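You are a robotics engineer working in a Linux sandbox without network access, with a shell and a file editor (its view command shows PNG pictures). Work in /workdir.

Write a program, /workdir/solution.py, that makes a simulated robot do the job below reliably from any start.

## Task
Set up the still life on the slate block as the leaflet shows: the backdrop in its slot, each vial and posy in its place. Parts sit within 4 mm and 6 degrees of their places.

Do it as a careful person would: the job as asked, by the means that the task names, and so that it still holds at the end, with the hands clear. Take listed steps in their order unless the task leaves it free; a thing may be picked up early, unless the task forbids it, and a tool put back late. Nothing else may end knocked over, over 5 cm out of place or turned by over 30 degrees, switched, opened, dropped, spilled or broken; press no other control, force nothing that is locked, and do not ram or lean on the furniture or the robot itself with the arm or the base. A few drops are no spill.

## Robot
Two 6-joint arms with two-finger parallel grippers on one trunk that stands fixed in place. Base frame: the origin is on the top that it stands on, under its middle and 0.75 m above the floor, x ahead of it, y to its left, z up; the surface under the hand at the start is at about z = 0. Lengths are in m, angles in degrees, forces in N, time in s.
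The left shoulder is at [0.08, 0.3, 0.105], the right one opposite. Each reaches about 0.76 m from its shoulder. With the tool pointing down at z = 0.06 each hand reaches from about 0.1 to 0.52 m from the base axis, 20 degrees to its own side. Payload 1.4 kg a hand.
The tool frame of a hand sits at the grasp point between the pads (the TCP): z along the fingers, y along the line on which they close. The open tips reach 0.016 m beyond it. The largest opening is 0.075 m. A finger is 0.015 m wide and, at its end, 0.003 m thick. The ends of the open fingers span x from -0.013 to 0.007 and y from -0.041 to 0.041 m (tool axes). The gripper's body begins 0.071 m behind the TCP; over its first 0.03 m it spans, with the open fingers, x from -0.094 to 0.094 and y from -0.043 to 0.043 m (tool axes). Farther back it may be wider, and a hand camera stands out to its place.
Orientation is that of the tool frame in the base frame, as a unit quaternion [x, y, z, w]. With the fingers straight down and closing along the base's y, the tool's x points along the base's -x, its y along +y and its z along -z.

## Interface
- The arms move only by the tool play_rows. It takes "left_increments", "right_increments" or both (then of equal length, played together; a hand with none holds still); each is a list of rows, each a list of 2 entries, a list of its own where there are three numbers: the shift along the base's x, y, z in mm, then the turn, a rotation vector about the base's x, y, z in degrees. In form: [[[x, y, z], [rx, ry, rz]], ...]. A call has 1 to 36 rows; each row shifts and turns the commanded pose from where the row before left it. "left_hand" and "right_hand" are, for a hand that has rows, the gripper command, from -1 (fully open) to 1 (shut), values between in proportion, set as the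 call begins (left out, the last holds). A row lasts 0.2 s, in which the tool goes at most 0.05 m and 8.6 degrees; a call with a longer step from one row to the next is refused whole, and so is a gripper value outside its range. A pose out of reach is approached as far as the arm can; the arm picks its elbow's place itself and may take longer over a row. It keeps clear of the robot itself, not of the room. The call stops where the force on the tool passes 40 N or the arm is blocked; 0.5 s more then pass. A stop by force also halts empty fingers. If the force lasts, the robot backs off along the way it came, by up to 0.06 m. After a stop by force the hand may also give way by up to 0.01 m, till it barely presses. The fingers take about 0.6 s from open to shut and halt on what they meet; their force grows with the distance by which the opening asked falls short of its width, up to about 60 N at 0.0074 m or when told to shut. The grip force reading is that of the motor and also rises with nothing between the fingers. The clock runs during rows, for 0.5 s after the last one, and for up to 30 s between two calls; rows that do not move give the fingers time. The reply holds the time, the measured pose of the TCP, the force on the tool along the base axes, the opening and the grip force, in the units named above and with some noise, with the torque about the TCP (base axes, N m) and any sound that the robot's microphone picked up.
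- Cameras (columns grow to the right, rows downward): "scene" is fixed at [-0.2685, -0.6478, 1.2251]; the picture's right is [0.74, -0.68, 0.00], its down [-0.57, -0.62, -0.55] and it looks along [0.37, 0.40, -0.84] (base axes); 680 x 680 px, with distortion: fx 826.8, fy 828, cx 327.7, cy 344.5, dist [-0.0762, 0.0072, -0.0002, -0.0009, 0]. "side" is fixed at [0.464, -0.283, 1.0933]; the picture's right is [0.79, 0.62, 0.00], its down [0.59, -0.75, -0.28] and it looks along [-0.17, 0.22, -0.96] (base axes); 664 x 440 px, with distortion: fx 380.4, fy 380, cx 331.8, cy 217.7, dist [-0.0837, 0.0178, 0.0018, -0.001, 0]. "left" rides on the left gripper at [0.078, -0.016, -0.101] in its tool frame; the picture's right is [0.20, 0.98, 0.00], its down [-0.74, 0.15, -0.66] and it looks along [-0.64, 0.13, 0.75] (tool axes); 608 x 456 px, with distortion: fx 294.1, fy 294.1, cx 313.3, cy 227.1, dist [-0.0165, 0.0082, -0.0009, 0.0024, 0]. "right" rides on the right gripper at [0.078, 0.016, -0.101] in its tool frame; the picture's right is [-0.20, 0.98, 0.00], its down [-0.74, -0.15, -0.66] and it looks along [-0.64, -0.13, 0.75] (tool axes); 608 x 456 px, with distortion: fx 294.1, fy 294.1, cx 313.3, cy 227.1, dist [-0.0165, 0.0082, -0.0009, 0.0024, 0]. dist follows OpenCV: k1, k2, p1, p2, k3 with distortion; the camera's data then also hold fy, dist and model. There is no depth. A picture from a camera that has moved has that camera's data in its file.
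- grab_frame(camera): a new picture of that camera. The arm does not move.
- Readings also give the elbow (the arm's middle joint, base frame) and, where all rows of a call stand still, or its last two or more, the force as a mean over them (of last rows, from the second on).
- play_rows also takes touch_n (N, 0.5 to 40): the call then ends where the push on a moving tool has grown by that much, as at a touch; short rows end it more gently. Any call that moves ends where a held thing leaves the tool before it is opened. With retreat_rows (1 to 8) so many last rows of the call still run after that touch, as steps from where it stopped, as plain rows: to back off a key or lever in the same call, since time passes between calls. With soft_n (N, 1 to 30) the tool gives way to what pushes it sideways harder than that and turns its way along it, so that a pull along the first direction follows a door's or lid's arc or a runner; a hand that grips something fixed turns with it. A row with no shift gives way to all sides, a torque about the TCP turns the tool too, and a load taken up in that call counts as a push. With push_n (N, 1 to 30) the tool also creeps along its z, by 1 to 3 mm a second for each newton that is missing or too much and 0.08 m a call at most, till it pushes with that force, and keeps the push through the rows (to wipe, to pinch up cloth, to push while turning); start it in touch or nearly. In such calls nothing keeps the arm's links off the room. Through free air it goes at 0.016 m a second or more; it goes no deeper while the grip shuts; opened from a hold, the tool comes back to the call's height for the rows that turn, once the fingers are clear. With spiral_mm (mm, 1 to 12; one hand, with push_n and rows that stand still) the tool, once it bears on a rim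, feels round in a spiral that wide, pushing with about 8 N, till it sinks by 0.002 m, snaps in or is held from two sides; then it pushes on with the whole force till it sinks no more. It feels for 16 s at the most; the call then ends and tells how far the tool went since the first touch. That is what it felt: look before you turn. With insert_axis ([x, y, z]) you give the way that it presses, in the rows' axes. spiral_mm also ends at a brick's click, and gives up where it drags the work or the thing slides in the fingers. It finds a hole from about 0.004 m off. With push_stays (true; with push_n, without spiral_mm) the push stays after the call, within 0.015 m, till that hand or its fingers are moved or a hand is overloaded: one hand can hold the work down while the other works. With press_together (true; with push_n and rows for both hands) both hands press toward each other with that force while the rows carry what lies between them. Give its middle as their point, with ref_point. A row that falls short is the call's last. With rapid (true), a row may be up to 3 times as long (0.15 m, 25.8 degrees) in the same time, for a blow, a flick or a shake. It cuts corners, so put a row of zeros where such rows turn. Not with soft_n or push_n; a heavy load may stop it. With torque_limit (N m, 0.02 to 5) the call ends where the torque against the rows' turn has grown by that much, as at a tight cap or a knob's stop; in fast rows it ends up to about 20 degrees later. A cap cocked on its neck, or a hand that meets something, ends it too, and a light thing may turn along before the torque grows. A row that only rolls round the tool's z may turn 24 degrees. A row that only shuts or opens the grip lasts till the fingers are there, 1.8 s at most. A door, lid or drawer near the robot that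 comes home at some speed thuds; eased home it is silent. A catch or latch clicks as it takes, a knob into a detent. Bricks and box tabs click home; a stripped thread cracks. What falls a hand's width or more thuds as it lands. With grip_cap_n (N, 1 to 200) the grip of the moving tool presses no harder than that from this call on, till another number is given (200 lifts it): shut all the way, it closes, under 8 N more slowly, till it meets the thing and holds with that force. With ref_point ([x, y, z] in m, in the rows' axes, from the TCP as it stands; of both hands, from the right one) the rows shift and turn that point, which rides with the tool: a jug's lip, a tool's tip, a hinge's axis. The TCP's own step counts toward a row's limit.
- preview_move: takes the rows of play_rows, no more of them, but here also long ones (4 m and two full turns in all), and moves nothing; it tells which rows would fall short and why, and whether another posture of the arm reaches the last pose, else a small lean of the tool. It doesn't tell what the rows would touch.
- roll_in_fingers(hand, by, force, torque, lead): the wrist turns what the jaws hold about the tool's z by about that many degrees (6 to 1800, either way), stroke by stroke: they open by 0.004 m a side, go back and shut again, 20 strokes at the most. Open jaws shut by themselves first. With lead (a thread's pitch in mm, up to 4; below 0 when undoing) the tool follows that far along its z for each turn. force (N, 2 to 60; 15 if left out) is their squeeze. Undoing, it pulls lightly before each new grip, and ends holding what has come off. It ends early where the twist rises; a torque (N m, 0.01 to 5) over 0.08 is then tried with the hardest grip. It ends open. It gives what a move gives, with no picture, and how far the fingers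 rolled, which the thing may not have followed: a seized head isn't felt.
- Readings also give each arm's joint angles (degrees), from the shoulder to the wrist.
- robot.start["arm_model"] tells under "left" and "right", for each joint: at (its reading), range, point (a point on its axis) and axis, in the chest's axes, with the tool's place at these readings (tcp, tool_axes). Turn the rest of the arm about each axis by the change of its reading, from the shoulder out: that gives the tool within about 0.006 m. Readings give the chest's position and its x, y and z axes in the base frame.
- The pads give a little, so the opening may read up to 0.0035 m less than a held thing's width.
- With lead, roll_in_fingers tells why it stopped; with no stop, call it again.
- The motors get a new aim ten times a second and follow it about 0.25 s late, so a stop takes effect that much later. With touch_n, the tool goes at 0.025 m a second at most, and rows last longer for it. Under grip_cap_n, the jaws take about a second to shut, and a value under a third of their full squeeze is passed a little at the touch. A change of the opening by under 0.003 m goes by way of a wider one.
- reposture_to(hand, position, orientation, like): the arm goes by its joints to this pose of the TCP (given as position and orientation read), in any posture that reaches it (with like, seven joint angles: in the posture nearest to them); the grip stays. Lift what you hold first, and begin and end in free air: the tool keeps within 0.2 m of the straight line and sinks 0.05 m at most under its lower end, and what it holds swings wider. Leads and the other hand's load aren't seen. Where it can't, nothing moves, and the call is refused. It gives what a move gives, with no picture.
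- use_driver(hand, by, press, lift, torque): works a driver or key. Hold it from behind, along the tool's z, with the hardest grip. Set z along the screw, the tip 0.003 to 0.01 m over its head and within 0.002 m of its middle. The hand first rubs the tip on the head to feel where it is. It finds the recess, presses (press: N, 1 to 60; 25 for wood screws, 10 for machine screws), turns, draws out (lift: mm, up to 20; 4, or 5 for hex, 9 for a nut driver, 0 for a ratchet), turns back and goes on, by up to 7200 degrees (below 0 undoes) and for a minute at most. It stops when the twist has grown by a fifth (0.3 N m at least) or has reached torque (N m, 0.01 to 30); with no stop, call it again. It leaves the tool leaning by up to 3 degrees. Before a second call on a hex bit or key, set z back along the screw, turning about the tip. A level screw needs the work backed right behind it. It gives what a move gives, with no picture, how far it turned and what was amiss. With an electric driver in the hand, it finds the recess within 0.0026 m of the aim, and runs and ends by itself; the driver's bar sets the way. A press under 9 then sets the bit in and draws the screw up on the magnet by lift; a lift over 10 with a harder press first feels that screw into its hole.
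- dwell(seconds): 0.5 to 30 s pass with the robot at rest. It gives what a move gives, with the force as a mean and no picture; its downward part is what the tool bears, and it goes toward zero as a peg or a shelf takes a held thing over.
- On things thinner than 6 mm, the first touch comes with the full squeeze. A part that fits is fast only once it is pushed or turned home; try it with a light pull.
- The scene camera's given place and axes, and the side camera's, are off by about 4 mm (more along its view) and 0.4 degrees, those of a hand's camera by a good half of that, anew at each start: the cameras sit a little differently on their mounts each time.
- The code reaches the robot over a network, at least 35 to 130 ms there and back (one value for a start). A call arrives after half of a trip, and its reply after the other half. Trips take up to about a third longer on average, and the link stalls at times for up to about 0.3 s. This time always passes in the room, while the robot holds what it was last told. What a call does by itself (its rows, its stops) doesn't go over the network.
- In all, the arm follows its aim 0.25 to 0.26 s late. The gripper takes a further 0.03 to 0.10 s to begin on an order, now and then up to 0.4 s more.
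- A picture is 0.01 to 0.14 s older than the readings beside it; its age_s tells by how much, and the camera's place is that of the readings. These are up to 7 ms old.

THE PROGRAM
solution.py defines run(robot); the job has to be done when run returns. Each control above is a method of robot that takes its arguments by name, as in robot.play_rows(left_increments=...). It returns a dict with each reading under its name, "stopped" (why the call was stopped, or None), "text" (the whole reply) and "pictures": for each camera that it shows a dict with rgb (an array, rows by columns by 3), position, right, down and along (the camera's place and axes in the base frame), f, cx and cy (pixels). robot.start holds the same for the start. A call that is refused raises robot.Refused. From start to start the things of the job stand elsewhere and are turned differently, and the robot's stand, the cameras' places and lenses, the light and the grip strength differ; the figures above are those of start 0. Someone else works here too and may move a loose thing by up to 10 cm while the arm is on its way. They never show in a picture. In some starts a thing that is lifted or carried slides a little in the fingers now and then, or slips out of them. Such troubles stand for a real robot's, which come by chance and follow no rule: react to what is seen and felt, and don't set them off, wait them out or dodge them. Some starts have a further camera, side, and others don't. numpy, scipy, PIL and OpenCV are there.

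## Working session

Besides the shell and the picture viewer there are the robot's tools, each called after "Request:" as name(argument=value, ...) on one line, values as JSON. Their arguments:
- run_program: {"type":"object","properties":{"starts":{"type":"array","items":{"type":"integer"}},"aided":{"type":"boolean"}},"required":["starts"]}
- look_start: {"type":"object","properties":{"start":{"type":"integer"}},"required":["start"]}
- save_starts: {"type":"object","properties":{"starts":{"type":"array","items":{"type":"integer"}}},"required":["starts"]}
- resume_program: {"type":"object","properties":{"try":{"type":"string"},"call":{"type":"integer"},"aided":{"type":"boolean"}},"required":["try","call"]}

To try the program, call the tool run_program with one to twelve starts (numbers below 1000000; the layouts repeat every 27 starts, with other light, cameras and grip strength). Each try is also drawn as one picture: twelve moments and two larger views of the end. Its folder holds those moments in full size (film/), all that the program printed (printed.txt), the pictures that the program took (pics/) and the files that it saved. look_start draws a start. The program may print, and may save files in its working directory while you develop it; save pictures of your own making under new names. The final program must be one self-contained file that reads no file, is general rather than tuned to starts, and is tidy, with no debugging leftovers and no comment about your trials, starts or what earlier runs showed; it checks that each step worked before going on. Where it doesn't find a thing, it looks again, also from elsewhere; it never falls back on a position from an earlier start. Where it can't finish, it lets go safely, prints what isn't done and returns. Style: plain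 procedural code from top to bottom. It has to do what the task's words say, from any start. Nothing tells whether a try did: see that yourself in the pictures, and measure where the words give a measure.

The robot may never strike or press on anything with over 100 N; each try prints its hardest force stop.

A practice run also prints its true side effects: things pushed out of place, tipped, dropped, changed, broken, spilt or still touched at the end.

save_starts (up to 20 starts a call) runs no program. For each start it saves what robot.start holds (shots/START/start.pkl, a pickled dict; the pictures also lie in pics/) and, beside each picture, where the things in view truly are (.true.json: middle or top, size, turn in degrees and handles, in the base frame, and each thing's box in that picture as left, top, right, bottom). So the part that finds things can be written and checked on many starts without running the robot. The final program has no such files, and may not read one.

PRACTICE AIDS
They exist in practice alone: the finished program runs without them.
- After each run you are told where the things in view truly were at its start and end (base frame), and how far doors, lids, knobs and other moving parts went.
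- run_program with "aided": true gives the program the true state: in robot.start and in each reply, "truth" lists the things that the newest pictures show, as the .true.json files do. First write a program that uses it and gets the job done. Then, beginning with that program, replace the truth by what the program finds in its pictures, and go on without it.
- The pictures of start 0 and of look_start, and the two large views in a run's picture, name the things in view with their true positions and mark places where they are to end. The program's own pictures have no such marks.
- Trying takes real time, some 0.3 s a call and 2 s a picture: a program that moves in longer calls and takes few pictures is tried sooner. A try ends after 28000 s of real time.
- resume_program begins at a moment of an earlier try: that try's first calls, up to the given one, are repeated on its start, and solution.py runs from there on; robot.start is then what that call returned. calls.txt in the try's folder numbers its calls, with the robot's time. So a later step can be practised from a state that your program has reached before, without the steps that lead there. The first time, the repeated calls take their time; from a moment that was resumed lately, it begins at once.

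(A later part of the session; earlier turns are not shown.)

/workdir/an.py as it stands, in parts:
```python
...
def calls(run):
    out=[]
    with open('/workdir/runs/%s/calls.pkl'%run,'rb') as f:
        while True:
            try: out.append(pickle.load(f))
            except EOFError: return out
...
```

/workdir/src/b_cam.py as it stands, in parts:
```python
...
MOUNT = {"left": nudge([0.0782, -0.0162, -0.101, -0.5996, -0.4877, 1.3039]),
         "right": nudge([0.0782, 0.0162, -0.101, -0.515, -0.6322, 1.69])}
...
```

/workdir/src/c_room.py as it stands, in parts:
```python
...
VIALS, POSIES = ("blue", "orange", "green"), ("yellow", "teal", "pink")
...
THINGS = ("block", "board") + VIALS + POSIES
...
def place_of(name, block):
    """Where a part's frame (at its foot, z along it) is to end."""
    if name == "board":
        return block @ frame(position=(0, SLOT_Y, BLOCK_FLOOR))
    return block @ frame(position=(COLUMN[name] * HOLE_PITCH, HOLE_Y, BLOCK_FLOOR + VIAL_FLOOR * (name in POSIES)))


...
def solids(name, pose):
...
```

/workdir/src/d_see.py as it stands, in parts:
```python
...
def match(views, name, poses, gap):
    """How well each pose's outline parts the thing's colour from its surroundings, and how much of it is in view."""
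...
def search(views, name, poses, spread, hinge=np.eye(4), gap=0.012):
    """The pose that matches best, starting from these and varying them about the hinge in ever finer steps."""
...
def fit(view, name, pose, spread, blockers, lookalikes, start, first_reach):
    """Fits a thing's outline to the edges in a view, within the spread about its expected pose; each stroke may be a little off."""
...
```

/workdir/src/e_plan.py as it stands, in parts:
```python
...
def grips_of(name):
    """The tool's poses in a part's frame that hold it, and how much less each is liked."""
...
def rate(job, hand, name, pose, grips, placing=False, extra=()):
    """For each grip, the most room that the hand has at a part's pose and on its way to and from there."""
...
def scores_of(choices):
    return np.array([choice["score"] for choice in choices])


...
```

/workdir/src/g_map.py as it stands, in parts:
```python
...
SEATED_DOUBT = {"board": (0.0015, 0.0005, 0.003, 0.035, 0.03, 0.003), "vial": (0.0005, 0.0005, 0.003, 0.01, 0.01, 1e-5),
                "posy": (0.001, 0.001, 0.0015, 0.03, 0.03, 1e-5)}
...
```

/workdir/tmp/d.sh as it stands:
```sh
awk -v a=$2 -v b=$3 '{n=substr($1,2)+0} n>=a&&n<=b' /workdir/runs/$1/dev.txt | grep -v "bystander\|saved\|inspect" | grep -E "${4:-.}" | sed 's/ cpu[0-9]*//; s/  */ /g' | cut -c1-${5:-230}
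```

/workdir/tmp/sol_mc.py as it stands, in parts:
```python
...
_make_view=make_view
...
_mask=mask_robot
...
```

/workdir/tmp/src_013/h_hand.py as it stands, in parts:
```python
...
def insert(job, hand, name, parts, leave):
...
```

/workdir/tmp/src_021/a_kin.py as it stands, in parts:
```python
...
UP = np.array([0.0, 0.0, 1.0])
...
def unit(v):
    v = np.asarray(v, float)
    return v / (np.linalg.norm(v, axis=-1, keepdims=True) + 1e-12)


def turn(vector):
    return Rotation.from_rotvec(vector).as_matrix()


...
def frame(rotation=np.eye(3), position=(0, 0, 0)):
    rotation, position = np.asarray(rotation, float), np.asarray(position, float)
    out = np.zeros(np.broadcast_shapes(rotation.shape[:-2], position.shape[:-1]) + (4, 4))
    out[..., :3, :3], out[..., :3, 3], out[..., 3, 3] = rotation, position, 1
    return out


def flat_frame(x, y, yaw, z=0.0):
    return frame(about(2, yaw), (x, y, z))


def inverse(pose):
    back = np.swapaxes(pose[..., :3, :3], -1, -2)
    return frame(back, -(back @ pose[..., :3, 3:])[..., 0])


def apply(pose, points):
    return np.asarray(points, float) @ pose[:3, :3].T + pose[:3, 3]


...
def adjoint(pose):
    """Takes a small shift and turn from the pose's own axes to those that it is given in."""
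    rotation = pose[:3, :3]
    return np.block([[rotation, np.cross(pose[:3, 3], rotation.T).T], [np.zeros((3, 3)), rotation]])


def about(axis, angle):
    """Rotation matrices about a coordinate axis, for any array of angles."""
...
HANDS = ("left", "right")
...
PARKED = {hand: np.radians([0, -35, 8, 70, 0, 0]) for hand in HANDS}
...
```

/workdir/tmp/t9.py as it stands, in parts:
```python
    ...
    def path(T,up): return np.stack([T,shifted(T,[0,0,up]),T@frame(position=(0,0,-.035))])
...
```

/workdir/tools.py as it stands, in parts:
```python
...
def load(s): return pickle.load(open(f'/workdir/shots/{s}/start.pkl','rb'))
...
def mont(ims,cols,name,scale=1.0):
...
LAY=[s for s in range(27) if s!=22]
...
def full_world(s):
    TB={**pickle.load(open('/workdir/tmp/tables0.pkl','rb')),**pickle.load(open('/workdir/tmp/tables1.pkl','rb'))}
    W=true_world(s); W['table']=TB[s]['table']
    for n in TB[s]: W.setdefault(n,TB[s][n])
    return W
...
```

```bash
cd /workdir && sed -n 485,512p runs/022_start70/calls.txt | tr '\n' ';'; cat runs/022_start70/pics/499_left.json; python - <<'E'
from tools import *
fs='484_left 485_scene 486_side 493_left 494_scene 495_side 499_left 507_left 513_left 517_left 522_left 524_left 525_left 529_right 531_right 532_left'.split()
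ims=[]
for f in fs:
    i=cv2.resize(cv2.imread(f'runs/022_start70/pics/{f}.png'),(456,342))[...,::-1].copy(); cv2.putText(i,f,(3,15),0,.5,(255,255,0),1); ims.append(i)
mont(ims,4,'m.png')
E
```

```text
485 939.0 s grab_frame;486 939.6 s grab_frame;487 946.2 s play_rows;488 946.3 s grab_frame;489 951.8 s play_rows;490 951.9 s grab_frame;491 952.4 s grab_frame;492 956.2 s play_rows;493 956.3 s grab_frame;494 960.4 s play_rows;495 960.5 s grab_frame;496 961.1 s grab_frame;497 961.5 s grab_frame;498 961.7 s grab_frame;499 968.0 s play_rows;500 968.1 s grab_frame;501 975.4 s play_rows;502 975.5 s grab_frame;503 976.4 s grab_frame;504 976.8 s grab_frame;505 977.4 s grab_frame;506 977.6 s grab_frame;507 980.5 s dwell;508 980.6 s grab_frame;509 980.8 s grab_frame;510 981.0 s grab_frame;511 981.5 s grab_frame;512 987.4 s play_rows;{"position": [0.2099, -0.0479, 0.3385], "right": [-0.8914, 0.4081, 0.1974], "down": [0.4056, 0.9124, -0.0545], "along": [-0.2024, 0.0315, -0.9788], "f": 294.1, "cx": 313.3, "cy": 227.1, "fy": 294.1, "dist": [-0.0165, 0.0082, -0.0009, 0.0024, 0], "model": "radial", "age_s": 0.103}
```

View /workdir/tmp/m.png

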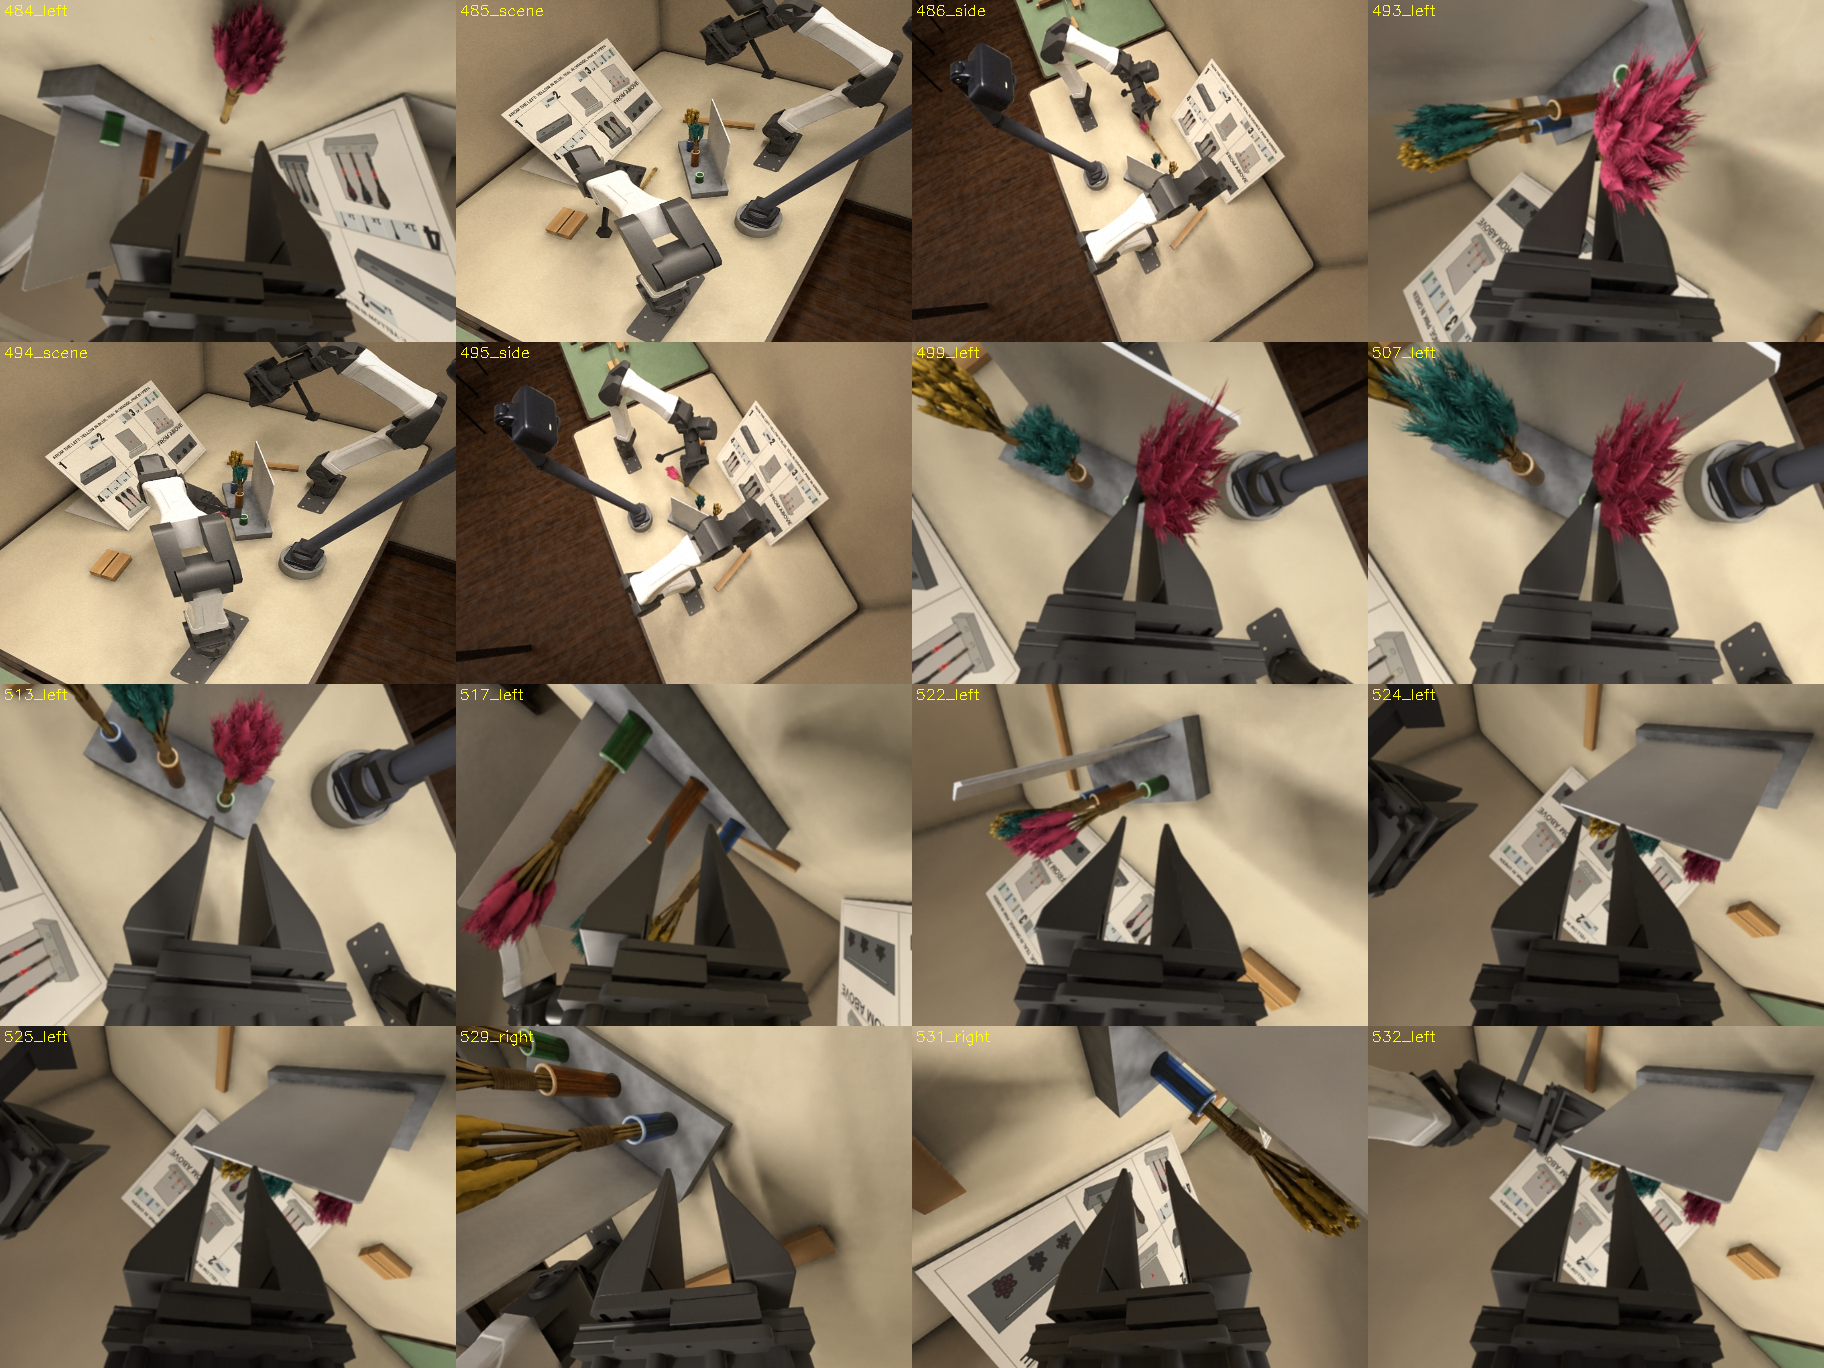

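```bash
cd /workdir && ls runs/022_start70/pics/*.png | awk -F/ '{print $4}' | sort -n | awk 'NR<14{printf "%s ",$0} {l=$0} END{print l, NR}'; grep -c grab runs/022_start70/calls.txt; head -14 runs/022_start70/calls.txt | tr '\n' ';'; python - <<'E'
import glob,os
P=sorted(int(os.path.basename(f).split('_')[0]) for f in glob.glob('/workdir/runs/022_start70/pics/*.png')); P=[p for p in P if p]
C=[int(l.split()[0]) for l in open('/workdir/runs/022_start70/calls.txt') if 'grab' in l]
print(len(P),len(C)); d=0
for p,c in zip(P,C):
    if p-c!=d: d=p-c; print((p,c,d),end=' ')
E
```

```text
000_left.png 000_right.png 000_scene.png 000_side.png 006_left.png 007_scene.png 008_side.png 010_left.png 013_left.png 016_right.png 018_scene.png 019_side.png 021_right.png 1027_side.png 539
535
1 4.6 s play_rows;2 8.6 s play_rows;3 9.8 s play_rows;4 13.5 s play_rows;5 13.6 s grab_frame;6 13.7 s grab_frame;7 13.8 s grab_frame;8 16.2 s play_rows;9 16.4 s grab_frame;10 18.8 s play_rows;11 18.9 s grab_frame;12 20.1 s play_rows;13 23.8 s play_rows;14 23.9 s grab_frame;535 535
(6, 5, 1) (13, 11, 2) (18, 15, 3) (24, 20, 4) (28, 23, 5) (31, 25, 6) (34, 27, 7) (39, 31, 8) (42, 33, 9) (47, 37, 10) (50, 39, 11) (56, 43, 13) (60, 45, 15) (65, 49, 16) (70, 53, 17) (75, 57, 18) (83, 63, 20) (98, 77, 21) (122, 99, 23) (145, 120, 25) (157, 131, 26) (199, 172, 27) (237, 209, 28) (273, 244, 29) 
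```

```bash
cd /workdir && python - <<'E'
import glob,os
for s in (81,83,95):
    P=sorted(int(os.path.basename(f).split('_')[0]) for f in glob.glob(f'/workdir/runs/022_start{s}/pics/*.png')); P=[p for p in P if p]
    C=[int(l.split()[0]) for l in open(f'/workdir/runs/022_start{s}/calls.txt') if 'grab' in l]
    print(s,len(P),len(C),P[-1],C[-1]); d=0
    for p,c in zip(P,C):
        if p-c!=d: d=p-c; print((p,c,d),end=' ')
    print()
E
```

```text
81 303 303 665 634
(6, 5, 1) (8, 6, 2) (14, 11, 3) (18, 14, 4) (25, 20, 5) (29, 23, 6) (33, 25, 8) (36, 27, 9) (39, 29, 10) (42, 31, 11) (48, 36, 12) (54, 40, 14) (62, 46, 16) (67, 50, 17) (72, 54, 18) (76, 57, 19) (81, 61, 20) (88, 67, 21) (102, 80, 22) (127, 103, 24) (140, 115, 25) (154, 128, 26) (174, 147, 27) (183, 155, 28) (198, 169, 29) (218, 188, 30) (258, 227, 31) 
83 349 349 811 779
(6, 5, 1) (8, 6, 2) (14, 11, 3) (18, 14, 4) (25, 20, 5) (29, 23, 6) (32, 25, 7) (36, 28, 8) (40, 31, 9) (43, 33, 10) (46, 35, 11) (49, 37, 12) (55, 42, 13) (61, 46, 15) (65, 49, 16) (68, 51, 17) (73, 55, 18) (79, 60, 19) (83, 63, 20) (91, 69, 22) (110, 86, 24) (147, 121, 26) (176, 148, 28) (206, 176, 30) (239, 207, 32) 
95 212 212 479 453
(6, 5, 1) (8, 6, 2) (14, 11, 3) (24, 20, 4) (28, 23, 5) (31, 25, 6) (35, 28, 7) (38, 30, 8) (41, 32, 9) (44, 34, 10) (47, 36, 11) (52, 40, 12) (57, 44, 13) (60, 46, 14) (70, 55, 15) (75, 59, 16) (85, 67, 18) (100, 81, 19) (122, 102, 20) (144, 123, 21) (169, 146, 23) (212, 188, 24) (248, 223, 25) (285, 259, 26) 
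```

```bash
cd /workdir && grep -h "REVIEW pink\|STRAIGHTEN pink" /dev/null runs/0{16,19,20,21}*/dev.txt -H | sed 's/runs.//; s/.dev.txt:/ /; s/ cpu[0-9]*//' | cut -c1-120
```

```text
016_start28 [542 1174s] REVIEW pink 4 [ 0.2 -0.5 -0. ] true [-0.8 -0.5  0. ] tilt 0
016_start28 [564 1218s] REVIEW pink 3 [-0.2 -0.5 -0. ] true [-0.8 -0.5  0. ] tilt 0
016_start30 [649 1363s] REVIEW pink 3 [ 1.8 -0.9 -0. ] true [ 1.6 -0.9  0. ] tilt 0
016_start30 [672 1415s] REVIEW pink 3 [ 1.7 -0.3 -0. ] true [ 1.6 -0.9  0. ] tilt 0
016_start31 [343 678s] REVIEW pink 4 [-1.1 -0.5  0. ] true [-0.8 -0.2  0. ] tilt 0
016_start31 [502 968s] REVIEW pink 3 [-1.  -0.4  0. ] true [-0.8 -0.2  0. ] tilt 0
016_start33 [434 910s] REVIEW pink 5 [ 0.9 -0.5 -0. ] true [ 1.7 -1.3  0. ] tilt 0
016_start33 [689 1416s] REVIEW pink 4 [ 1.3 -0.4  0. ] true [ 1.7 -1.3  0. ] tilt 0
016_start34 [501 972s] REVIEW pink 3 [-0.5 -0.3 -0. ] true [ 0.2 -0.   0. ] tilt 0
016_start34 [526 1027s] REVIEW pink 3 [-0.8 -0.4 -0. ] true [ 0.2 -0.   0. ] tilt 0
016_start35 [400 798s] REVIEW pink 4 [-0.6  0.1 -0. ] true [-0.4  0.7  0. ] tilt 0
016_start35 [426 855s] REVIEW pink 4 [-0.8  0.2 -0. ] true [-0.4  0.7  0. ] tilt 0
016_start35 [465 921s] REVIEW pink 3 [-1.   0.7 -0. ] true [-0.5  1.7  0. ] tilt 0
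016_start51 [712 1551s] REVIEW pink 3 [-3.3 -3.2 -0.1] true [-2.2 -3.9  0. ] tilt 4
016_start51 [712 1551s] STRAIGHTEN pink 0.014 left (0,80,-58)
016_start51 [734 1595s] REVIEW pink 3 [ 0.4  0.7 -0. ] true [1.3 0.2 0. ] tilt 0
016_start51 [762 1645s] REVIEW pink 3 [ 0.2 -1.6 -0. ] true [1.3 0.2 0. ] tilt 0
016_start51 [805 1721s] REVIEW pink 3 [ 0.3  0.8 -0. ] true [1.3 0.2 0. ] tilt 0
016_start52 [405 790s] REVIEW pink 4 [ 0.7  0.6 -0. ] true [ 1.2 -0.1  0. ] tilt 0
016_start52 [554 1059s] REVIEW pink 4 [ 0.4  0.6 -0. ] true [ 1.2 -0.1  0. ] tilt 0
019_start29 [710 1428s] REVIEW pink 4 [ 0.3  1.1 -0. ] true [0.9 0.3 0. ] tilt 0
019_start29 [734 1478s] REVIEW pink 3 [ 0.1  1.  -0. ] true [0.9 0.3 0. ] tilt 0
019_start32 [533 1063s] REVIEW pink 4 [ 1.1 -0.2 -0. ] true [ 1.  -0.5  0. ] tilt 0
019_start32 [555 1109s] REVIEW pink 3 [ 1.3 -0.5 -0. ] true [ 1.  -0.5  0. ] tilt 0
019_start36 [519 1017s] REVIEW pink 4 [ 0.4  5.2 -0.2] true [0.7 4.4 0. ] tilt 3
019_start36 [519 1017s] STRAIGHTEN pink 0.016 left (0,104,82)
019_start36 [543 1058s] REVIEW pink 4 [-4.2  0.7 -0.2] true [-4.   0.9  0. ] tilt 3
019_start36 [543 1058s] STRAIGHTEN pink 0.017 right (0,104,-50)
019_start36 [615 1212s] REVIEW pink 4 [ 0.7 -0.8 -0. ] true [ 0.7 -1.   0. ] tilt 0
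019_start36 [635 1244s] REVIEW pink 3 [ 0.9 -0.9 -0. ] true [ 0.7 -1.   0. ] tilt 0
019_start37 [419 808s] REVIEW pink 3 [-1.1 -2.1 -0. ] true [-1.  -2.2  0. ] tilt 1
019_start37 [442 845s] REVIEW pink 3 [-1.1 -2.2 -0. ] true [-1.  -2.2  0. ] tilt 1
019_start39 [509 990s] REVIEW pink 4 [-1.1  0.3 -0. ] true [-1.4 -0.3  0. ] tilt 0
019_start39 [529 1018s] REVIEW pink 3 [-1.5 -0.1 -0. ] true [-1.4 -0.3  0. ] tilt 0
019_start40 [480 923s] REVIEW pink 4 [-1.  -0.3 -0. ] true [-0.4 -1.5  0. ] tilt 0
019_start40 [502 962s] REVIEW pink 4 [-0.8 -0.5 -0. ] true [-0.4 -1.5  0. ] tilt 0
019_start40 [543 1031s] REVIEW pink 3 [-0.5 -0.1 -0. ] true [-0.4 -1.5  0. ] tilt 0
019_start42 [333 658s] REVIEW pink 3 [-0.6 -0.7 -0. ] true [-0.9 -1.   0. ] tilt 0
019_start42 [493 957s] REVIEW pink 3 [-1.  -0.4 -0. ] true [-0.9 -1.   0. ] tilt 0
019_start43 [538 999s] REVIEW pink 4 [-1.8  2.  -0. ] true [-0.4  0.7  0. ] tilt 0
019_start43 [626 1182s] REVIEW pink 4 [-1.   1.4 -0. ] true [-0.4  0.7  0. ] tilt 0
019_start44 [423 875s] REVIEW pink 3 [ 0.6  0.9 -0. ] true [1.1 1.9 0. ] tilt 0
019_start44 [494 1019s] REVIEW pink 4 [ 0.7  0.9 -0. ] true [1.1 1.9 0. ] tilt 0
020_start29 [527 1050s] REVIEW pink 4 [-0.1  1.2 -0. ] true [-0.4  2.1  0. ] tilt 0
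020_start29 [551 1097s] REVIEW pink 3 [ 0.   1.2 -0. ] true [-0.4  2.1  0. ] tilt 0
020_start43 [588 1119s] REVIEW pink 3 [ 0.4  0.4 -0. ] true [0.4 0.1 0. ] tilt 0
020_start43 [612 1159s] REVIEW pink 3 [ 0.   0.4 -0. ] true [0.4 0.1 0. ] tilt 0
020_start45 [407 806s] REVIEW pink 3 [ 3.5  1.9 -0.1] true [3.2 1.1 0. ] tilt 3
020_start45 [407 806s] STRAIGHTEN pink 0.018 right (0,104,-68)
020_start45 [428 848s] REVIEW pink 3 [ 0.7  2.1 -0. ] true [0.2 1.6 0. ] tilt 0
020_start45 [452 884s] REVIEW pink 4 [ 0.3  1.5 -0. ] true [0.2 1.6 0. ] tilt 0
020_start46 [572 1105s] REVIEW pink 5 [-1.2  0.2 -0. ] true [-1.4 -0.3  0. ] tilt 0
020_start46 [600 1157s] REVIEW pink 5 [-0.9 -0.4  0. ] true [-1.4 -0.3  0. ] tilt 0
020_start47 [496 906s] REVIEW pink 3 [-0.2 -0.7 -0. ] true [-0.2 -1.4  0. ] tilt 0
020_start47 [518 958s] REVIEW pink 3 [-0.2 -0.3 -0. ] true [-0.2 -1.4  0. ] tilt 0
020_start48 [517 1066s] REVIEW pink 3 [-3.2  1.  -0.1] true [-2.9  1.1  0. ] tilt 2
020_start48 [517 1066s] STRAIGHTEN pink 0.015 right (0,80,-58)
020_start48 [536 1100s] REVIEW pink 3 [ 1.1 -0.4 -0. ] true [1.1 0.4 0. ] tilt 0
020_start48 [559 1139s] REVIEW pink 3 [ 1.1 -0.4  0. ] true [1.1 0.4 0. ] tilt 0
021_start50 [388 758s] REVIEW pink 5 [-0.3 -0.2 -0. ] true [ 0.6 -0.8  0. ] tilt 0
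021_start50 [556 1074s] REVIEW pink 4 [ 0.2 -0.1 -0. ] true [ 0.6 -0.8  0. ] tilt 0
```

```bash
cd /workdir && python - <<'E'
from tools import *
import os
P=sorted((int(os.path.basename(f).split('_')[0]),f) for f in glob.glob('/workdir/runs/022_start81/pics/*.png')); P=[p for p in P if p[0]]
C=[float(l.split()[1]) for l in open('/workdir/runs/022_start81/calls.txt') if 'grab' in l]
ims=[]
for (n,f),t in zip(P,C):
    if t>760 and ('left' in f or 'right' in f):
        i=cv2.resize(cv2.imread(f),(228,171),interpolation=cv2.INTER_AREA)[...,::-1].copy(); cv2.putText(i,'%s %d'%(os.path.basename(f)[:5],t),(3,12),0,.4,(255,255,0),1); ims.append(i)
print(len(ims)); mont(ims,8,'m.png')
E
```

```text
68
```

View /workdir/tmp/m.png

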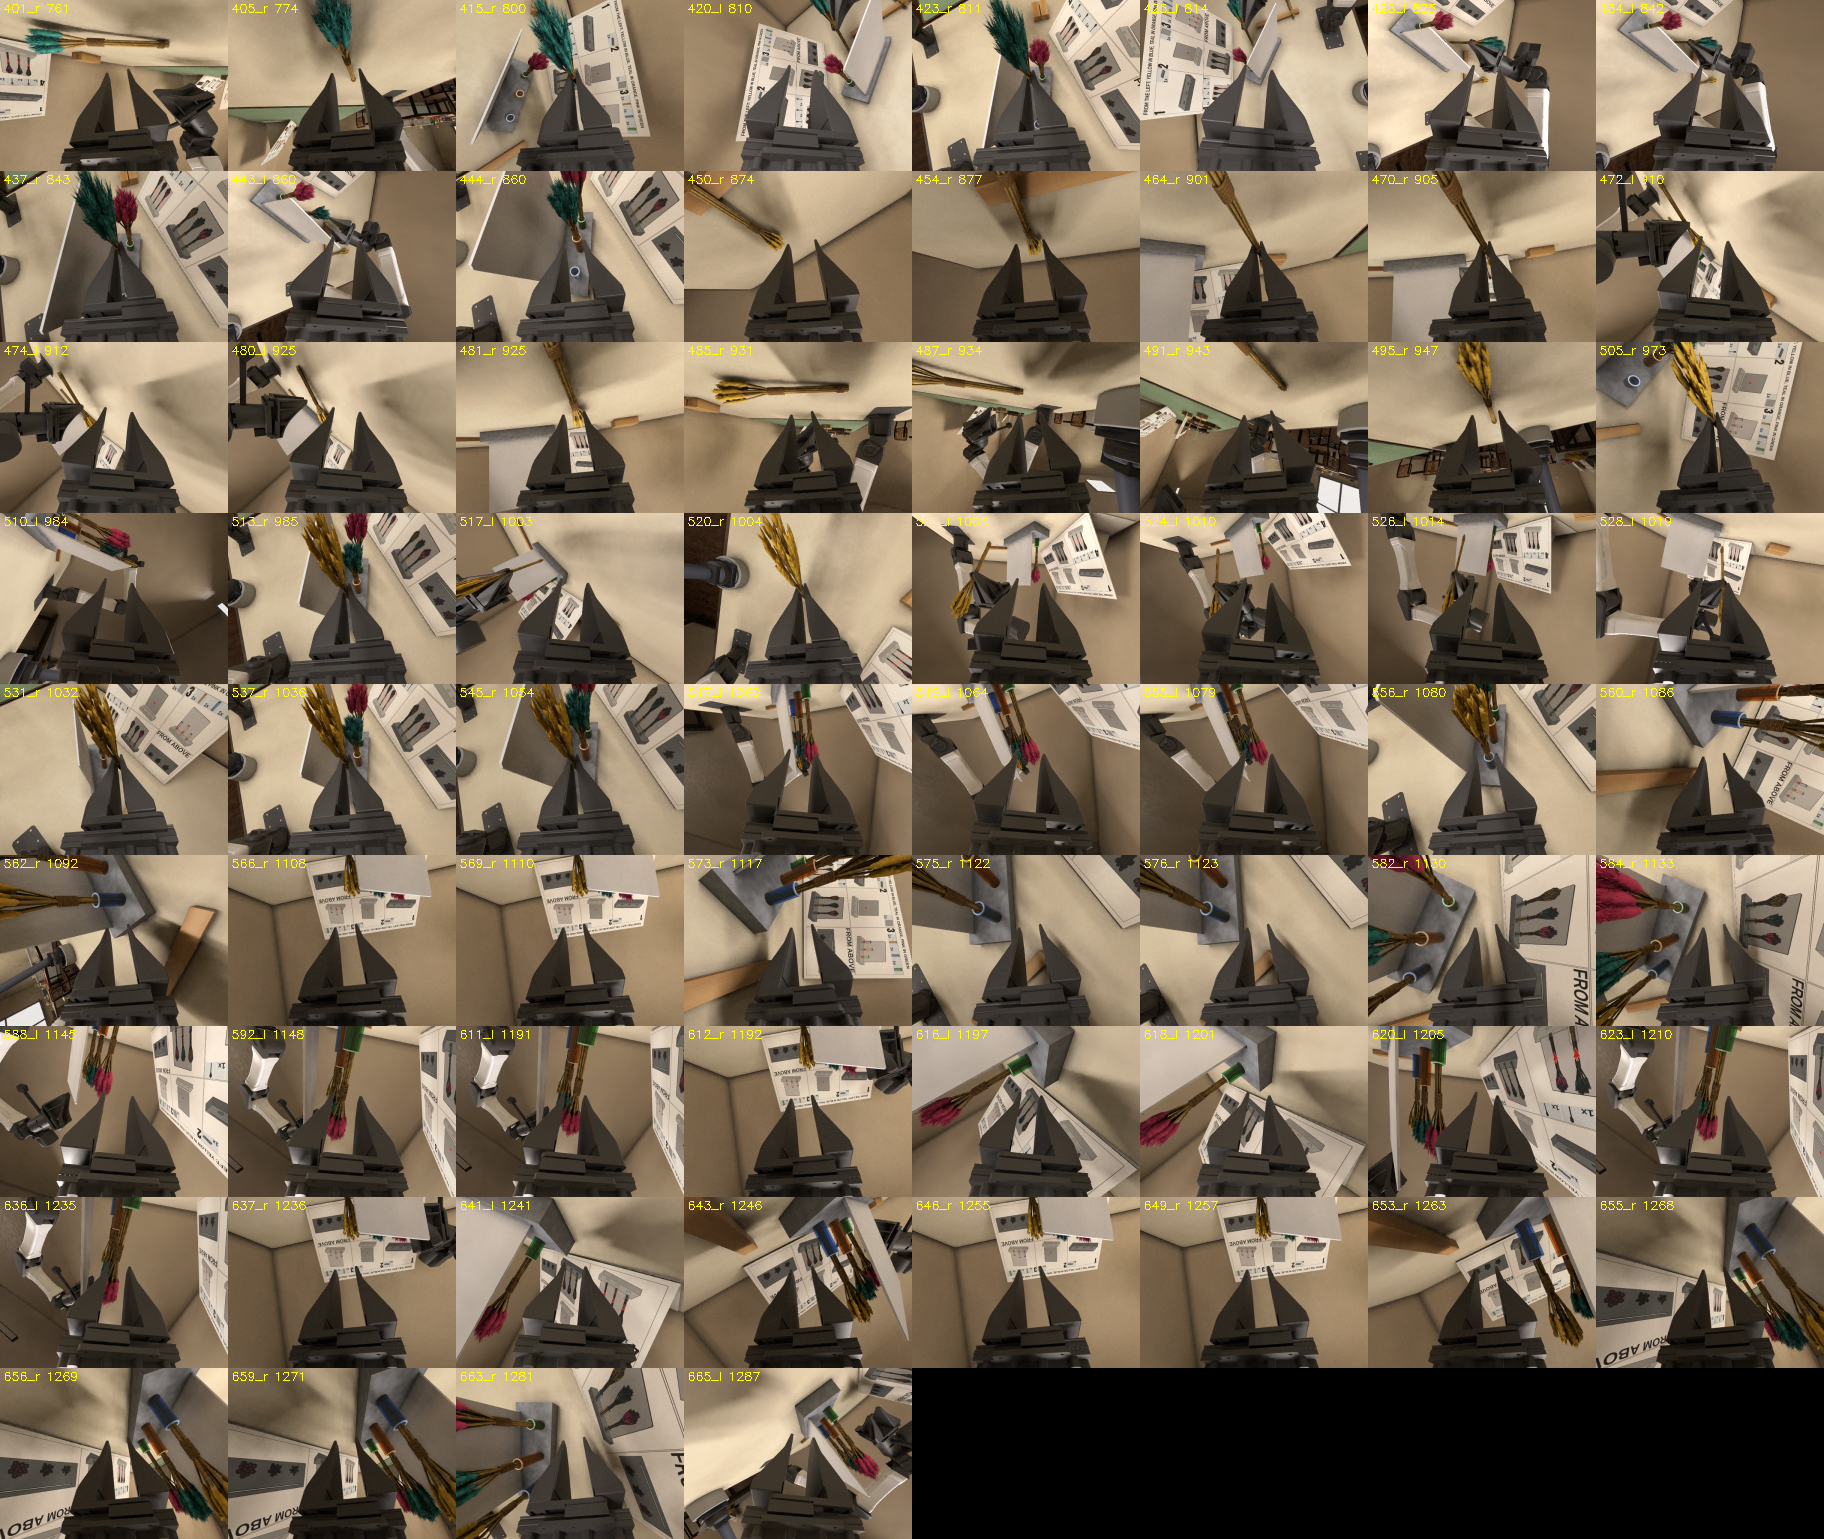

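```bash
cd /workdir && cat > tmp/hp.py <<'E'
import sys; sys.path.insert(0,'/workdir')
from tools import *
import os
r,a,b=sys.argv[1],float(sys.argv[2]),float(sys.argv[3]); w=int(sys.argv[4]) if len(sys.argv)>4 else 228; keys=sys.argv[5].split(',') if len(sys.argv)>5 else ['left','right']
P=sorted((int(os.path.basename(f).split('_')[0]),f) for f in glob.glob(f'/workdir/runs/{r}/pics/*.png')); P=[p for p in P if p[0]]
C=[float(l.split()[1]) for l in open(f'/workdir/runs/{r}/calls.txt') if 'grab' in l]
ims=[]
for (n,f),t in zip(P,C):
    if a<t<b and any(k in os.path.basename(f) for k in keys):
        i=cv2.resize(cv2.imread(f),(w,w*3//4),interpolation=cv2.INTER_AREA)[...,::-1].copy(); cv2.putText(i,'%s %d'%(os.path.basename(f)[:6],t),(3,12),0,.4,(255,255,0),1); ims.append(i)
print(len(ims)); mont(ims,1600//w,'m.png')
E
python tmp/hp.py 022_start81 560 730
```

```text
23
```

View /workdir/tmp/m.png

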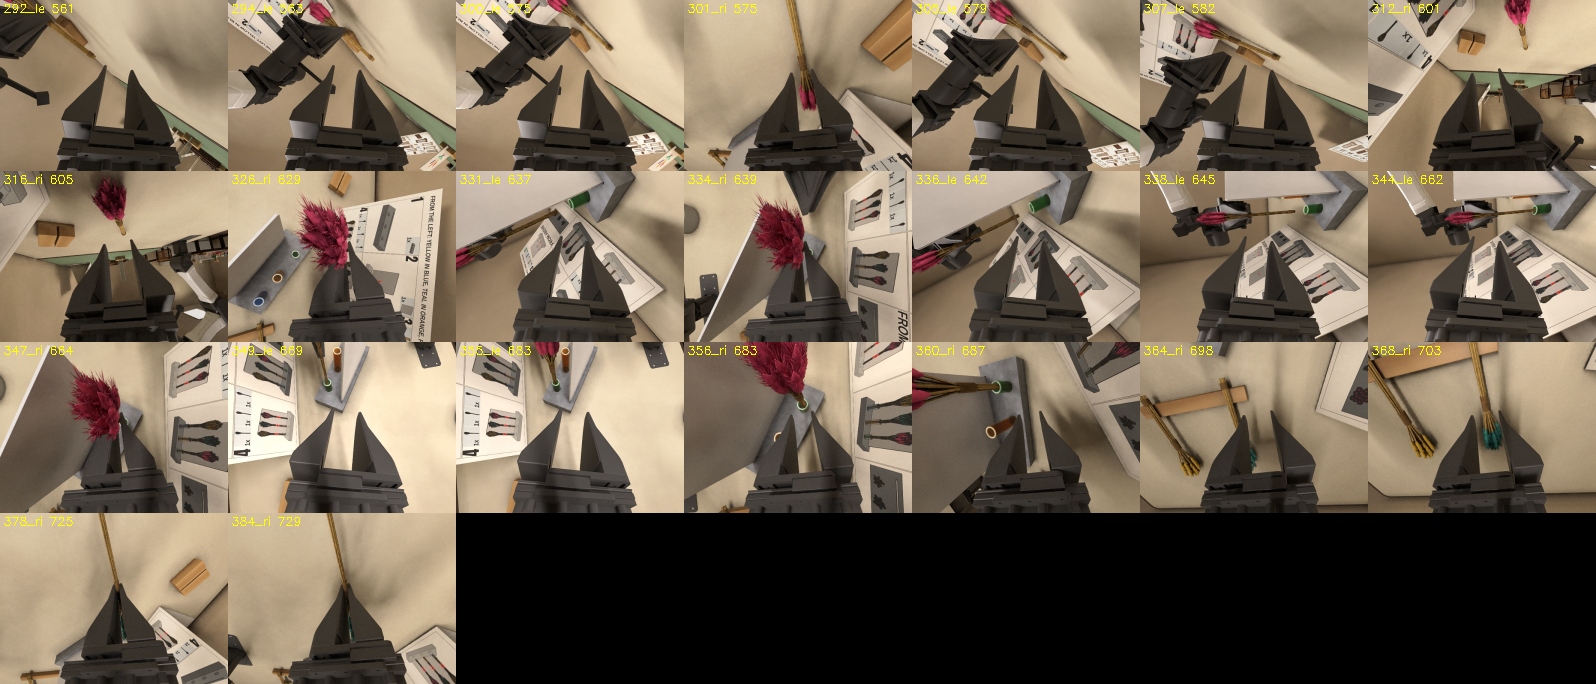

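```bash
cd /workdir && python - <<'E'
import glob,re
for f in sorted(glob.glob('runs/0*/dev.txt')):
    if f[5:8] not in('016','019','020','021'): continue
    L=open(f).read().split('\n'); plan=rest=w=None
    for l in L:
        l=re.sub(r'^\[.*?\] ','',l); l=re.sub(' +',' ',l)
        if re.match('(PLAN|STRAIGHTEN) pink',l) and 'held' not in l: plan=l
        if 'gripped pink' in l: w=re.search(r'width (\S+)',l)[1]
        if l.startswith(' rest'): rest=l
        if l.startswith('REVIEW pink') and plan:
            print(f[5:16],plan[:4],' '.join(plan.split()[2:5]),w,rest,'|',l.split('true')[1]); plan=None
E
```

```text
016_start28 PLAN 0.014 left (4,109,-42) 0.0054  rest [ 1. -0.3 0.4 0. 0.1 0.1] true off [-0.2 -1.3 0. ] tilt 0 |  [-0.8 -0.5 0. ] tilt 0
016_start30 PLAN 0.012 right (6,106,-68) 0.0054  rest [ 1. 3.2 3.5 0.4 0.3 -0.3] true off [1.7 0.1 2. ] tilt 1 |  [ 1.6 -0.9 0. ] tilt 0
016_start31 PLAN 0.012 right (-6,104,82) 0.0062  rest [ 0. -0.1 -0. 0.1 0. 0.1] true off [-0.8 -0.2 1. ] tilt 0 |  [-0.8 -0.2 0. ] tilt 0
016_start33 PLAN 0.013 right (5,108,-50) 0.0054  rest [ 0.4 2.1 2.2 0.7 0.1 -0.2] true off [ 2.4 -0.5 11. ] tilt 1 |  [ 1.7 -1.3 0. ] tilt 0
016_start34 PLAN 0.012 left (-6,104,82) 0.0049  rest [-1.2 -0.1 0.8 -0.2 0.1 0. ] true off [-0.5 -0.8 2. ] tilt 0 |  [ 0.2 -0. 0. ] tilt 0
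016_start35 PLAN 0.011 right (0,60,72) 0.006  rest [ 0.9 -0.2 1.1 -0.2 -0.4 -0.1] true off [ 0.5 1.9 13. ] tilt 0 |  [-0.4 0.7 0. ] tilt 0
016_start51 PLAN 0.013 left (5,107,-58) 0.0063  rest [ 0.5 1.7 -0.5 0.3 0.2 -0.2] true off [1.8 1.5 0. ] tilt 1 |  [-2.2 -3.9 0. ] tilt 4
016_start51 STRA 0.014 left (0,80,-58) 0.0056  rest [-1.5 0.7 -0.3 0.4 0.7 -0.1] true off [ 1.8 -0.7 0. ] tilt 0 |  [1.3 0.2 0. ] tilt 0
016_start52 PLAN 0.012 right (5,107,-58) 0.0058  rest [-0.1 0.2 1.5 0. 0.2 -0.1] true off [-0.2 -0.4 12. ] tilt 0 |  [ 1.2 -0.1 0. ] tilt 0
019_start29 PLAN 0.014 left (4,109,-42) 0.0054  rest [-1. -0.5 1.1 0. 0.3 0.3] true off [0. 0.8 1. ] tilt 1 |  [0.9 0.3 0. ] tilt 0
019_start32 PLAN 0.011 right (-6,104,82) 0.005  rest [ 0.1 -2. 0.6 -0.1 0. -0.3] true off [ 1. -0.5 1. ] tilt 0 |  [ 1. -0.5 0. ] tilt 0
019_start36 PLAN 0.013 left (-6,104,82) 0.0044  rest [-0.7 0.4 0.2 0. 0.1 0. ] true off [-0.3 -0.6 0. ] tilt 0 |  [0.7 4.4 0. ] tilt 3
019_start36 STRA 0.016 left (0,104,82) 0.0106  rest [ 1.4 0.2 -0.2 -0. -0.2 -0.1] true off [0.1 0.3 0. ] tilt 2 |  [-4. 0.9 0. ] tilt 3
019_start36 STRA 0.017 right (0,104,-50) 0.0053  rest [ 0.6 0.6 -0.2 0.2 -0.2 -0.1] true off [ 0.7 -1. 1. ] tilt 0 |  [ 0.7 -1. 0. ] tilt 0
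019_start37 PLAN 0.018 right (-6,104,82) 0.0109  rest [ 4.5 -2.6 7.3 -0.9 -1.1 0.2] true off [-0.6 1. 0. ] tilt 1 |  [-1. -2.2 0. ] tilt 1
019_start39 PLAN 0.012 right (-6,104,82) 0.0057  rest [ 1.4 0.9 1.4 -0.1 -0.2 0.3] true off [-1.4 -0.3 2. ] tilt 0 |  [-1.4 -0.3 0. ] tilt 0
019_start40 PLAN 0.013 left (4,109,-42) 0.005  rest [-0.6 -1.6 2.3 -0.4 -0.1 -0.1] true off [-0.2 -0.5 2. ] tilt 0 |  [-0.4 -1.5 0. ] tilt 0
019_start42 PLAN 0.008 right (-6,82,72) 0.005  rest [ 1.2 0.3 3.2 0.3 -0.1 -0. ] true off [-0.4 -0.1 5. ] tilt 0 |  [-0.9 -1. 0. ] tilt 0
019_start43 PLAN 0.013 left (5,108,-50) 0.0057  rest [-1.5 0. 1.9 -0.1 0.4 0.1] true off [-0.4 0.7 0. ] tilt 1 |  [-0.4 0.7 0. ] tilt 0
019_start44 PLAN 0.013 right (4,109,-42) 0.0056  rest [-0.5 -0.2 2.4 -0. 0.3 0.3] true off [0.5 1.1 0. ] tilt 0 |  [1.1 1.9 0. ] tilt 0
020_start29 PLAN 0.014 left (4,109,-42) 0.005  rest [ 0.5 -0.8 0.5 -0.6 -0.1 0.2] true off [-0. 3. 0.] tilt 0 |  [-0.4 2.1 0. ] tilt 0
020_start43 PLAN 0.012 left (6,106,-68) 0.0047  rest [ 0.4 0.7 0.2 0.2 -0.1 -0.2] true off [-0.4 0.7 0. ] tilt 0 |  [0.4 0.1 0. ] tilt 0
020_start45 PLAN 0.018 right (5,107,-58) 0.0057  rest [-0.5 2.3 2.4 0.1 0.4 -0.3] true off [0.2 1.6 2. ] tilt 1 |  [3.2 1.1 0. ] tilt 3
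020_start45 STRA 0.018 right (0,104,-68) 0.0057  rest [-0.1 1.4 1.5 0.3 0.1 0.1] true off [1.1 0.4 2. ] tilt 1 |  [0.2 1.6 0. ] tilt 0
020_start46 PLAN 0.013 left (4,109,-42) 0.0056  rest [ 0. -1.6 3.2 -0.3 0. 0.1] true off [-1.4 -0.3 3. ] tilt 0 |  [-1.4 -0.3 0. ] tilt 0
020_start47 PLAN 0.012 right (6,106,-68) 0.0051  rest [ 0.3 -0.7 -1.5 0.1 -0.3 0.1] true off [-1.2 -1.2 0. ] tilt 0 |  [-0.2 -1.4 0. ] tilt 0
020_start48 PLAN 0.008 right (5,63,-58) 0.0049  rest [ 0.2 -0.7 1.9 0.1 0.1 -0.3] true off [ 0.1 0.6 15. ] tilt 0 |  [-2.9 1.1 0. ] tilt 2
020_start48 STRA 0.015 right (0,80,-58) 0.0059  rest [ 0.6 0.4 1.3 0.4 -0.2 -0. ] true off [-0.1 -0.4 2. ] tilt 1 |  [1.1 0.4 0. ] tilt 0
021_start50 PLAN 0.018 right (-6,104,82) 0.0054  rest [ 0.1 0.4 -0.2 0.1 0. 0. ] true off [0.7 0.2 0. ] tilt 0 |  [ 0.6 -0.8 0. ] tilt 0
```

```bash
cd /workdir && cat > tmp/t50.py <<'E'
exec(open('/workdir/an.py').read())
import json
R='/workdir/runs/022_start81/pics/'
B=flat_frame(0.366,-0.22,np.radians(55))
ims=[]
for f in '355_left 356_right 360_right 415_right 423_right 425_left 428_left 437_right 443_left 444_right 513_right 522_left 582_left 584_left 616_left 618_left 641_left 663_right'.split():
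    if not os.path.exists(R+f+'.json'): f=os.path.basename(glob.glob(R+f[:3]+'*.png')[0])[:-4]
    p=json.load(open(R+f+'.json')); p['rgb']=cv2.imread(R+f+'.png')[...,::-1]; h=f[4:]; n=int(f[:3])
    v=_make_view(h,p); v['seated']={'board',*VIALS}; v['gripped']={}; v['in hand']=None
    _mask(v,PARKED,{'left':.024,'right':.024},MOUNT[h])
    W={k:place_of(k,B) for k in ('board',)+VIALS+('pink',)+('teal',)*(n>440)+('yellow',)*(n>555)}
    sl=adjoint(inverse(B)@v['pose']@frame(position=(0,.05,.0))); sp=sl@np.diag([.006]*3+[.04]*3)**2@sl.T
    best=None
    for k in range(4):
        st=search([v],'block',B[None],2*np.linalg.cholesky(sp),gap=.008)[0]
        v2=dict(v,pose=B@inverse(st)@v['pose'])
        r=fit(v2,'block',B,sp,[s for k,P in W.items() for s in solids(k,P)],[],B,6)
        if best is None or r['hits']>best[0]['hits']: best=r,dict(v2,pose=B@inverse(r['pose'])@v2['pose'])
    r,v=best
    P=W['pink']; g=fit(v,'pink',P,4*np.diag(SEATED_DOUBT['posy'])**2,[s for k,Q in W.items() if k!='pink' for s in solids(k,Q)],[],P,8)
    off=(apply(g['pose'],.105*UP)-apply(P,.105*UP))*1e3; side=unit(np.cross(UP,P[:3,3]-v['pose'][:3,3]))
    print(f,'block',r['hits'],r['visible'],'pink',g['hits'],g['visible'],'side',side[:2],'seen %.1f'%(off@side),'if final %.1f'%(side@[-3,2.1,0]))
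    ims.append(v)
E
python tmp/t50.py
```

```text
355_left block 85 95 pink 24 25 side [ 1. -0.] seen 0.4 if final -3.0
356_right block 6 6 pink 0 0 side [-0.99  0.14] seen 0.0 if final 3.3
360_right block 162 174 pink 33 40 side [-0.65 -0.76] seen -0.2 if final 0.4
415_right block 129 150 pink 6 7 side [-0.57  0.82] seen -1.3 if final 3.4
423_right block 10 65 pink 1 9 side [-0.89  0.45] seen 0.7 if final 3.6
425_left block 9 9 pink 0 0 side [0.86 0.51] seen 0.0 if final -1.5
428_left block 15 20 pink 0 0 side [0.88 0.47] seen 0.0 if final -1.7
437_right block 23 112 pink 8 28 side [-0.88  0.47] seen 3.5 if final 3.6
443_left block 11 15 pink 0 0 side [0.88 0.48] seen 0.0 if final -1.6
444_right block 70 71 pink 0 0 side [-0.93  0.36] seen 0.0 if final 3.6
513_right block 10 38 pink 0 0 side [-0.84  0.54] seen 0.0 if final 3.7
522_left block 76 79 pink 40 40 side [0.98 0.18] seen 0.7 if final -2.6
582_right block 122 138 pink 19 22 side [-0.85 -0.52] seen -1.3 if final 1.5
584_right block 65 70 pink 15 22 side [-0.38 -0.92] seen -0.1 if final -0.8
616_left block 45 49 pink 40 40 side [0.96 0.29] seen 0.8 if final -2.3
618_left block 67 70 pink 40 40 side [0.98 0.19] seen 1.1 if final -2.5
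641_left block 47 53 pink 40 40 side [0.98 0.21] seen -3.1 if final -2.5
663_right block 158 195 pink 36 40 side [-0.61 -0.79] seen 1.1 if final 0.2
```

```bash
cd /workdir && cat > tmp/t51.py <<'E'
exec(open('/workdir/an.py').read())
from tools import full_world,LAY
for s in LAY:
    W=full_world(s); B=W['block']
    for k in THINGS[1:]: W[k]=place_of(k,B)
    job={'world':W,'q':PARKED}; out=[]
    for name in ('pink','board'):
        grips,_=grips_of(name); row=[]
        for a in ([None,0,1,2,3] if name=='pink' else [None,1,3]):
            P=place_of(name,B)
            if a is not None:
                d=about(2,a*np.pi/2)[:,0]; P=P@frame(turn(np.cross(UP,d)*.055),-d*.0015*(name=='pink'))
            row.append(int(1000*max(scores_of(rate(job,h,name,P,grips)).max() for h in HANDS)))
        out.append(row)
    print(s,out,flush=True)
E
python tmp/t51.py
```

```text
0 [[4, 5, 1, 2, 7], [15, 19, 12]]
1 [[21, 20, 19, 20, 21], [10, 19, 4]]
2 [[20, 20, 19, 20, 21], [10, 19, 1]]
3 [[18, 18, 19, 18, 19], [15, 19, 12]]
4 [[5, 5, 5, 4, 5], [12, 19, 3]]
5 [[19, 19, 19, 19, 19], [12, 19, 7]]
6 [[2, 4, 1, 0, 0], [12, 19, 11]]
7 [[21, 20, 19, 20, 21], [12, 19, 3]]
8 [[21, 20, 20, 20, 20], [12, 19, 3]]
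9 [[20, 20, 19, 18, 20], [12, 19, 3]]
10 [[21, 20, 20, 20, 20], [15, 18, 12]]
11 [[20, 20, 20, 20, 20], [12, 15, 9]]
12 [[20, 20, 20, 20, 20], [15, 19, 12]]
13 [[21, 20, 20, 20, 20], [10, 19, 6]]
14 [[20, 20, 20, 19, 20], [12, 19, 3]]
15 [[12, 11, 10, 13, 13], [8, 16, 4]]
16 [[21, 20, 20, 20, 21], [10, 19, 1]]
17 [[19, 19, 19, 19, 19], [15, 19, 12]]
18 [[20, 20, 20, 20, 20], [7, 15, 4]]
19 [[20, 20, 20, 20, 21], [10, 19, 5]]
20 [[19, 18, 19, 18, 19], [12, 19, 5]]
21 [[17, 16, 16, 18, 18], [12, 19, 3]]
23 [[19, 19, 19, 19, 19], [9, 17, 6]]
24 [[17, 18, 18, 17, 18], [9, 18, 10]]
25 [[4, 5, 5, 4, 4], [12, 19, 5]]
26 [[20, 19, 19, 19, 19], [12, 19, 3]]
```

```bash
cd /workdir && sed -n 100,118p runs/022_start83/calls.txt | tr '\n' ';'; python tmp/hp.py 022_start83 240 480 228 left,right,scene
```

```text
100 265.4 s play_rows;101 265.5 s grab_frame;102 265.8 s grab_frame;103 266.4 s grab_frame;104 268.8 s play_rows;105 268.9 s grab_frame;106 269.6 s grab_frame;107 270.1 s grab_frame;108 272.4 s play_rows;109 275.6 s play_rows;110 278.8 s play_rows;111 281.9 s play_rows;112 284.1 s play_rows;113 286.7 s play_rows;114 292.2 s play_rows;115 294.6 s play_rows;116 299.1 s play_rows;117 301.2 s dwell;118 303.4 s play_rows;32
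```

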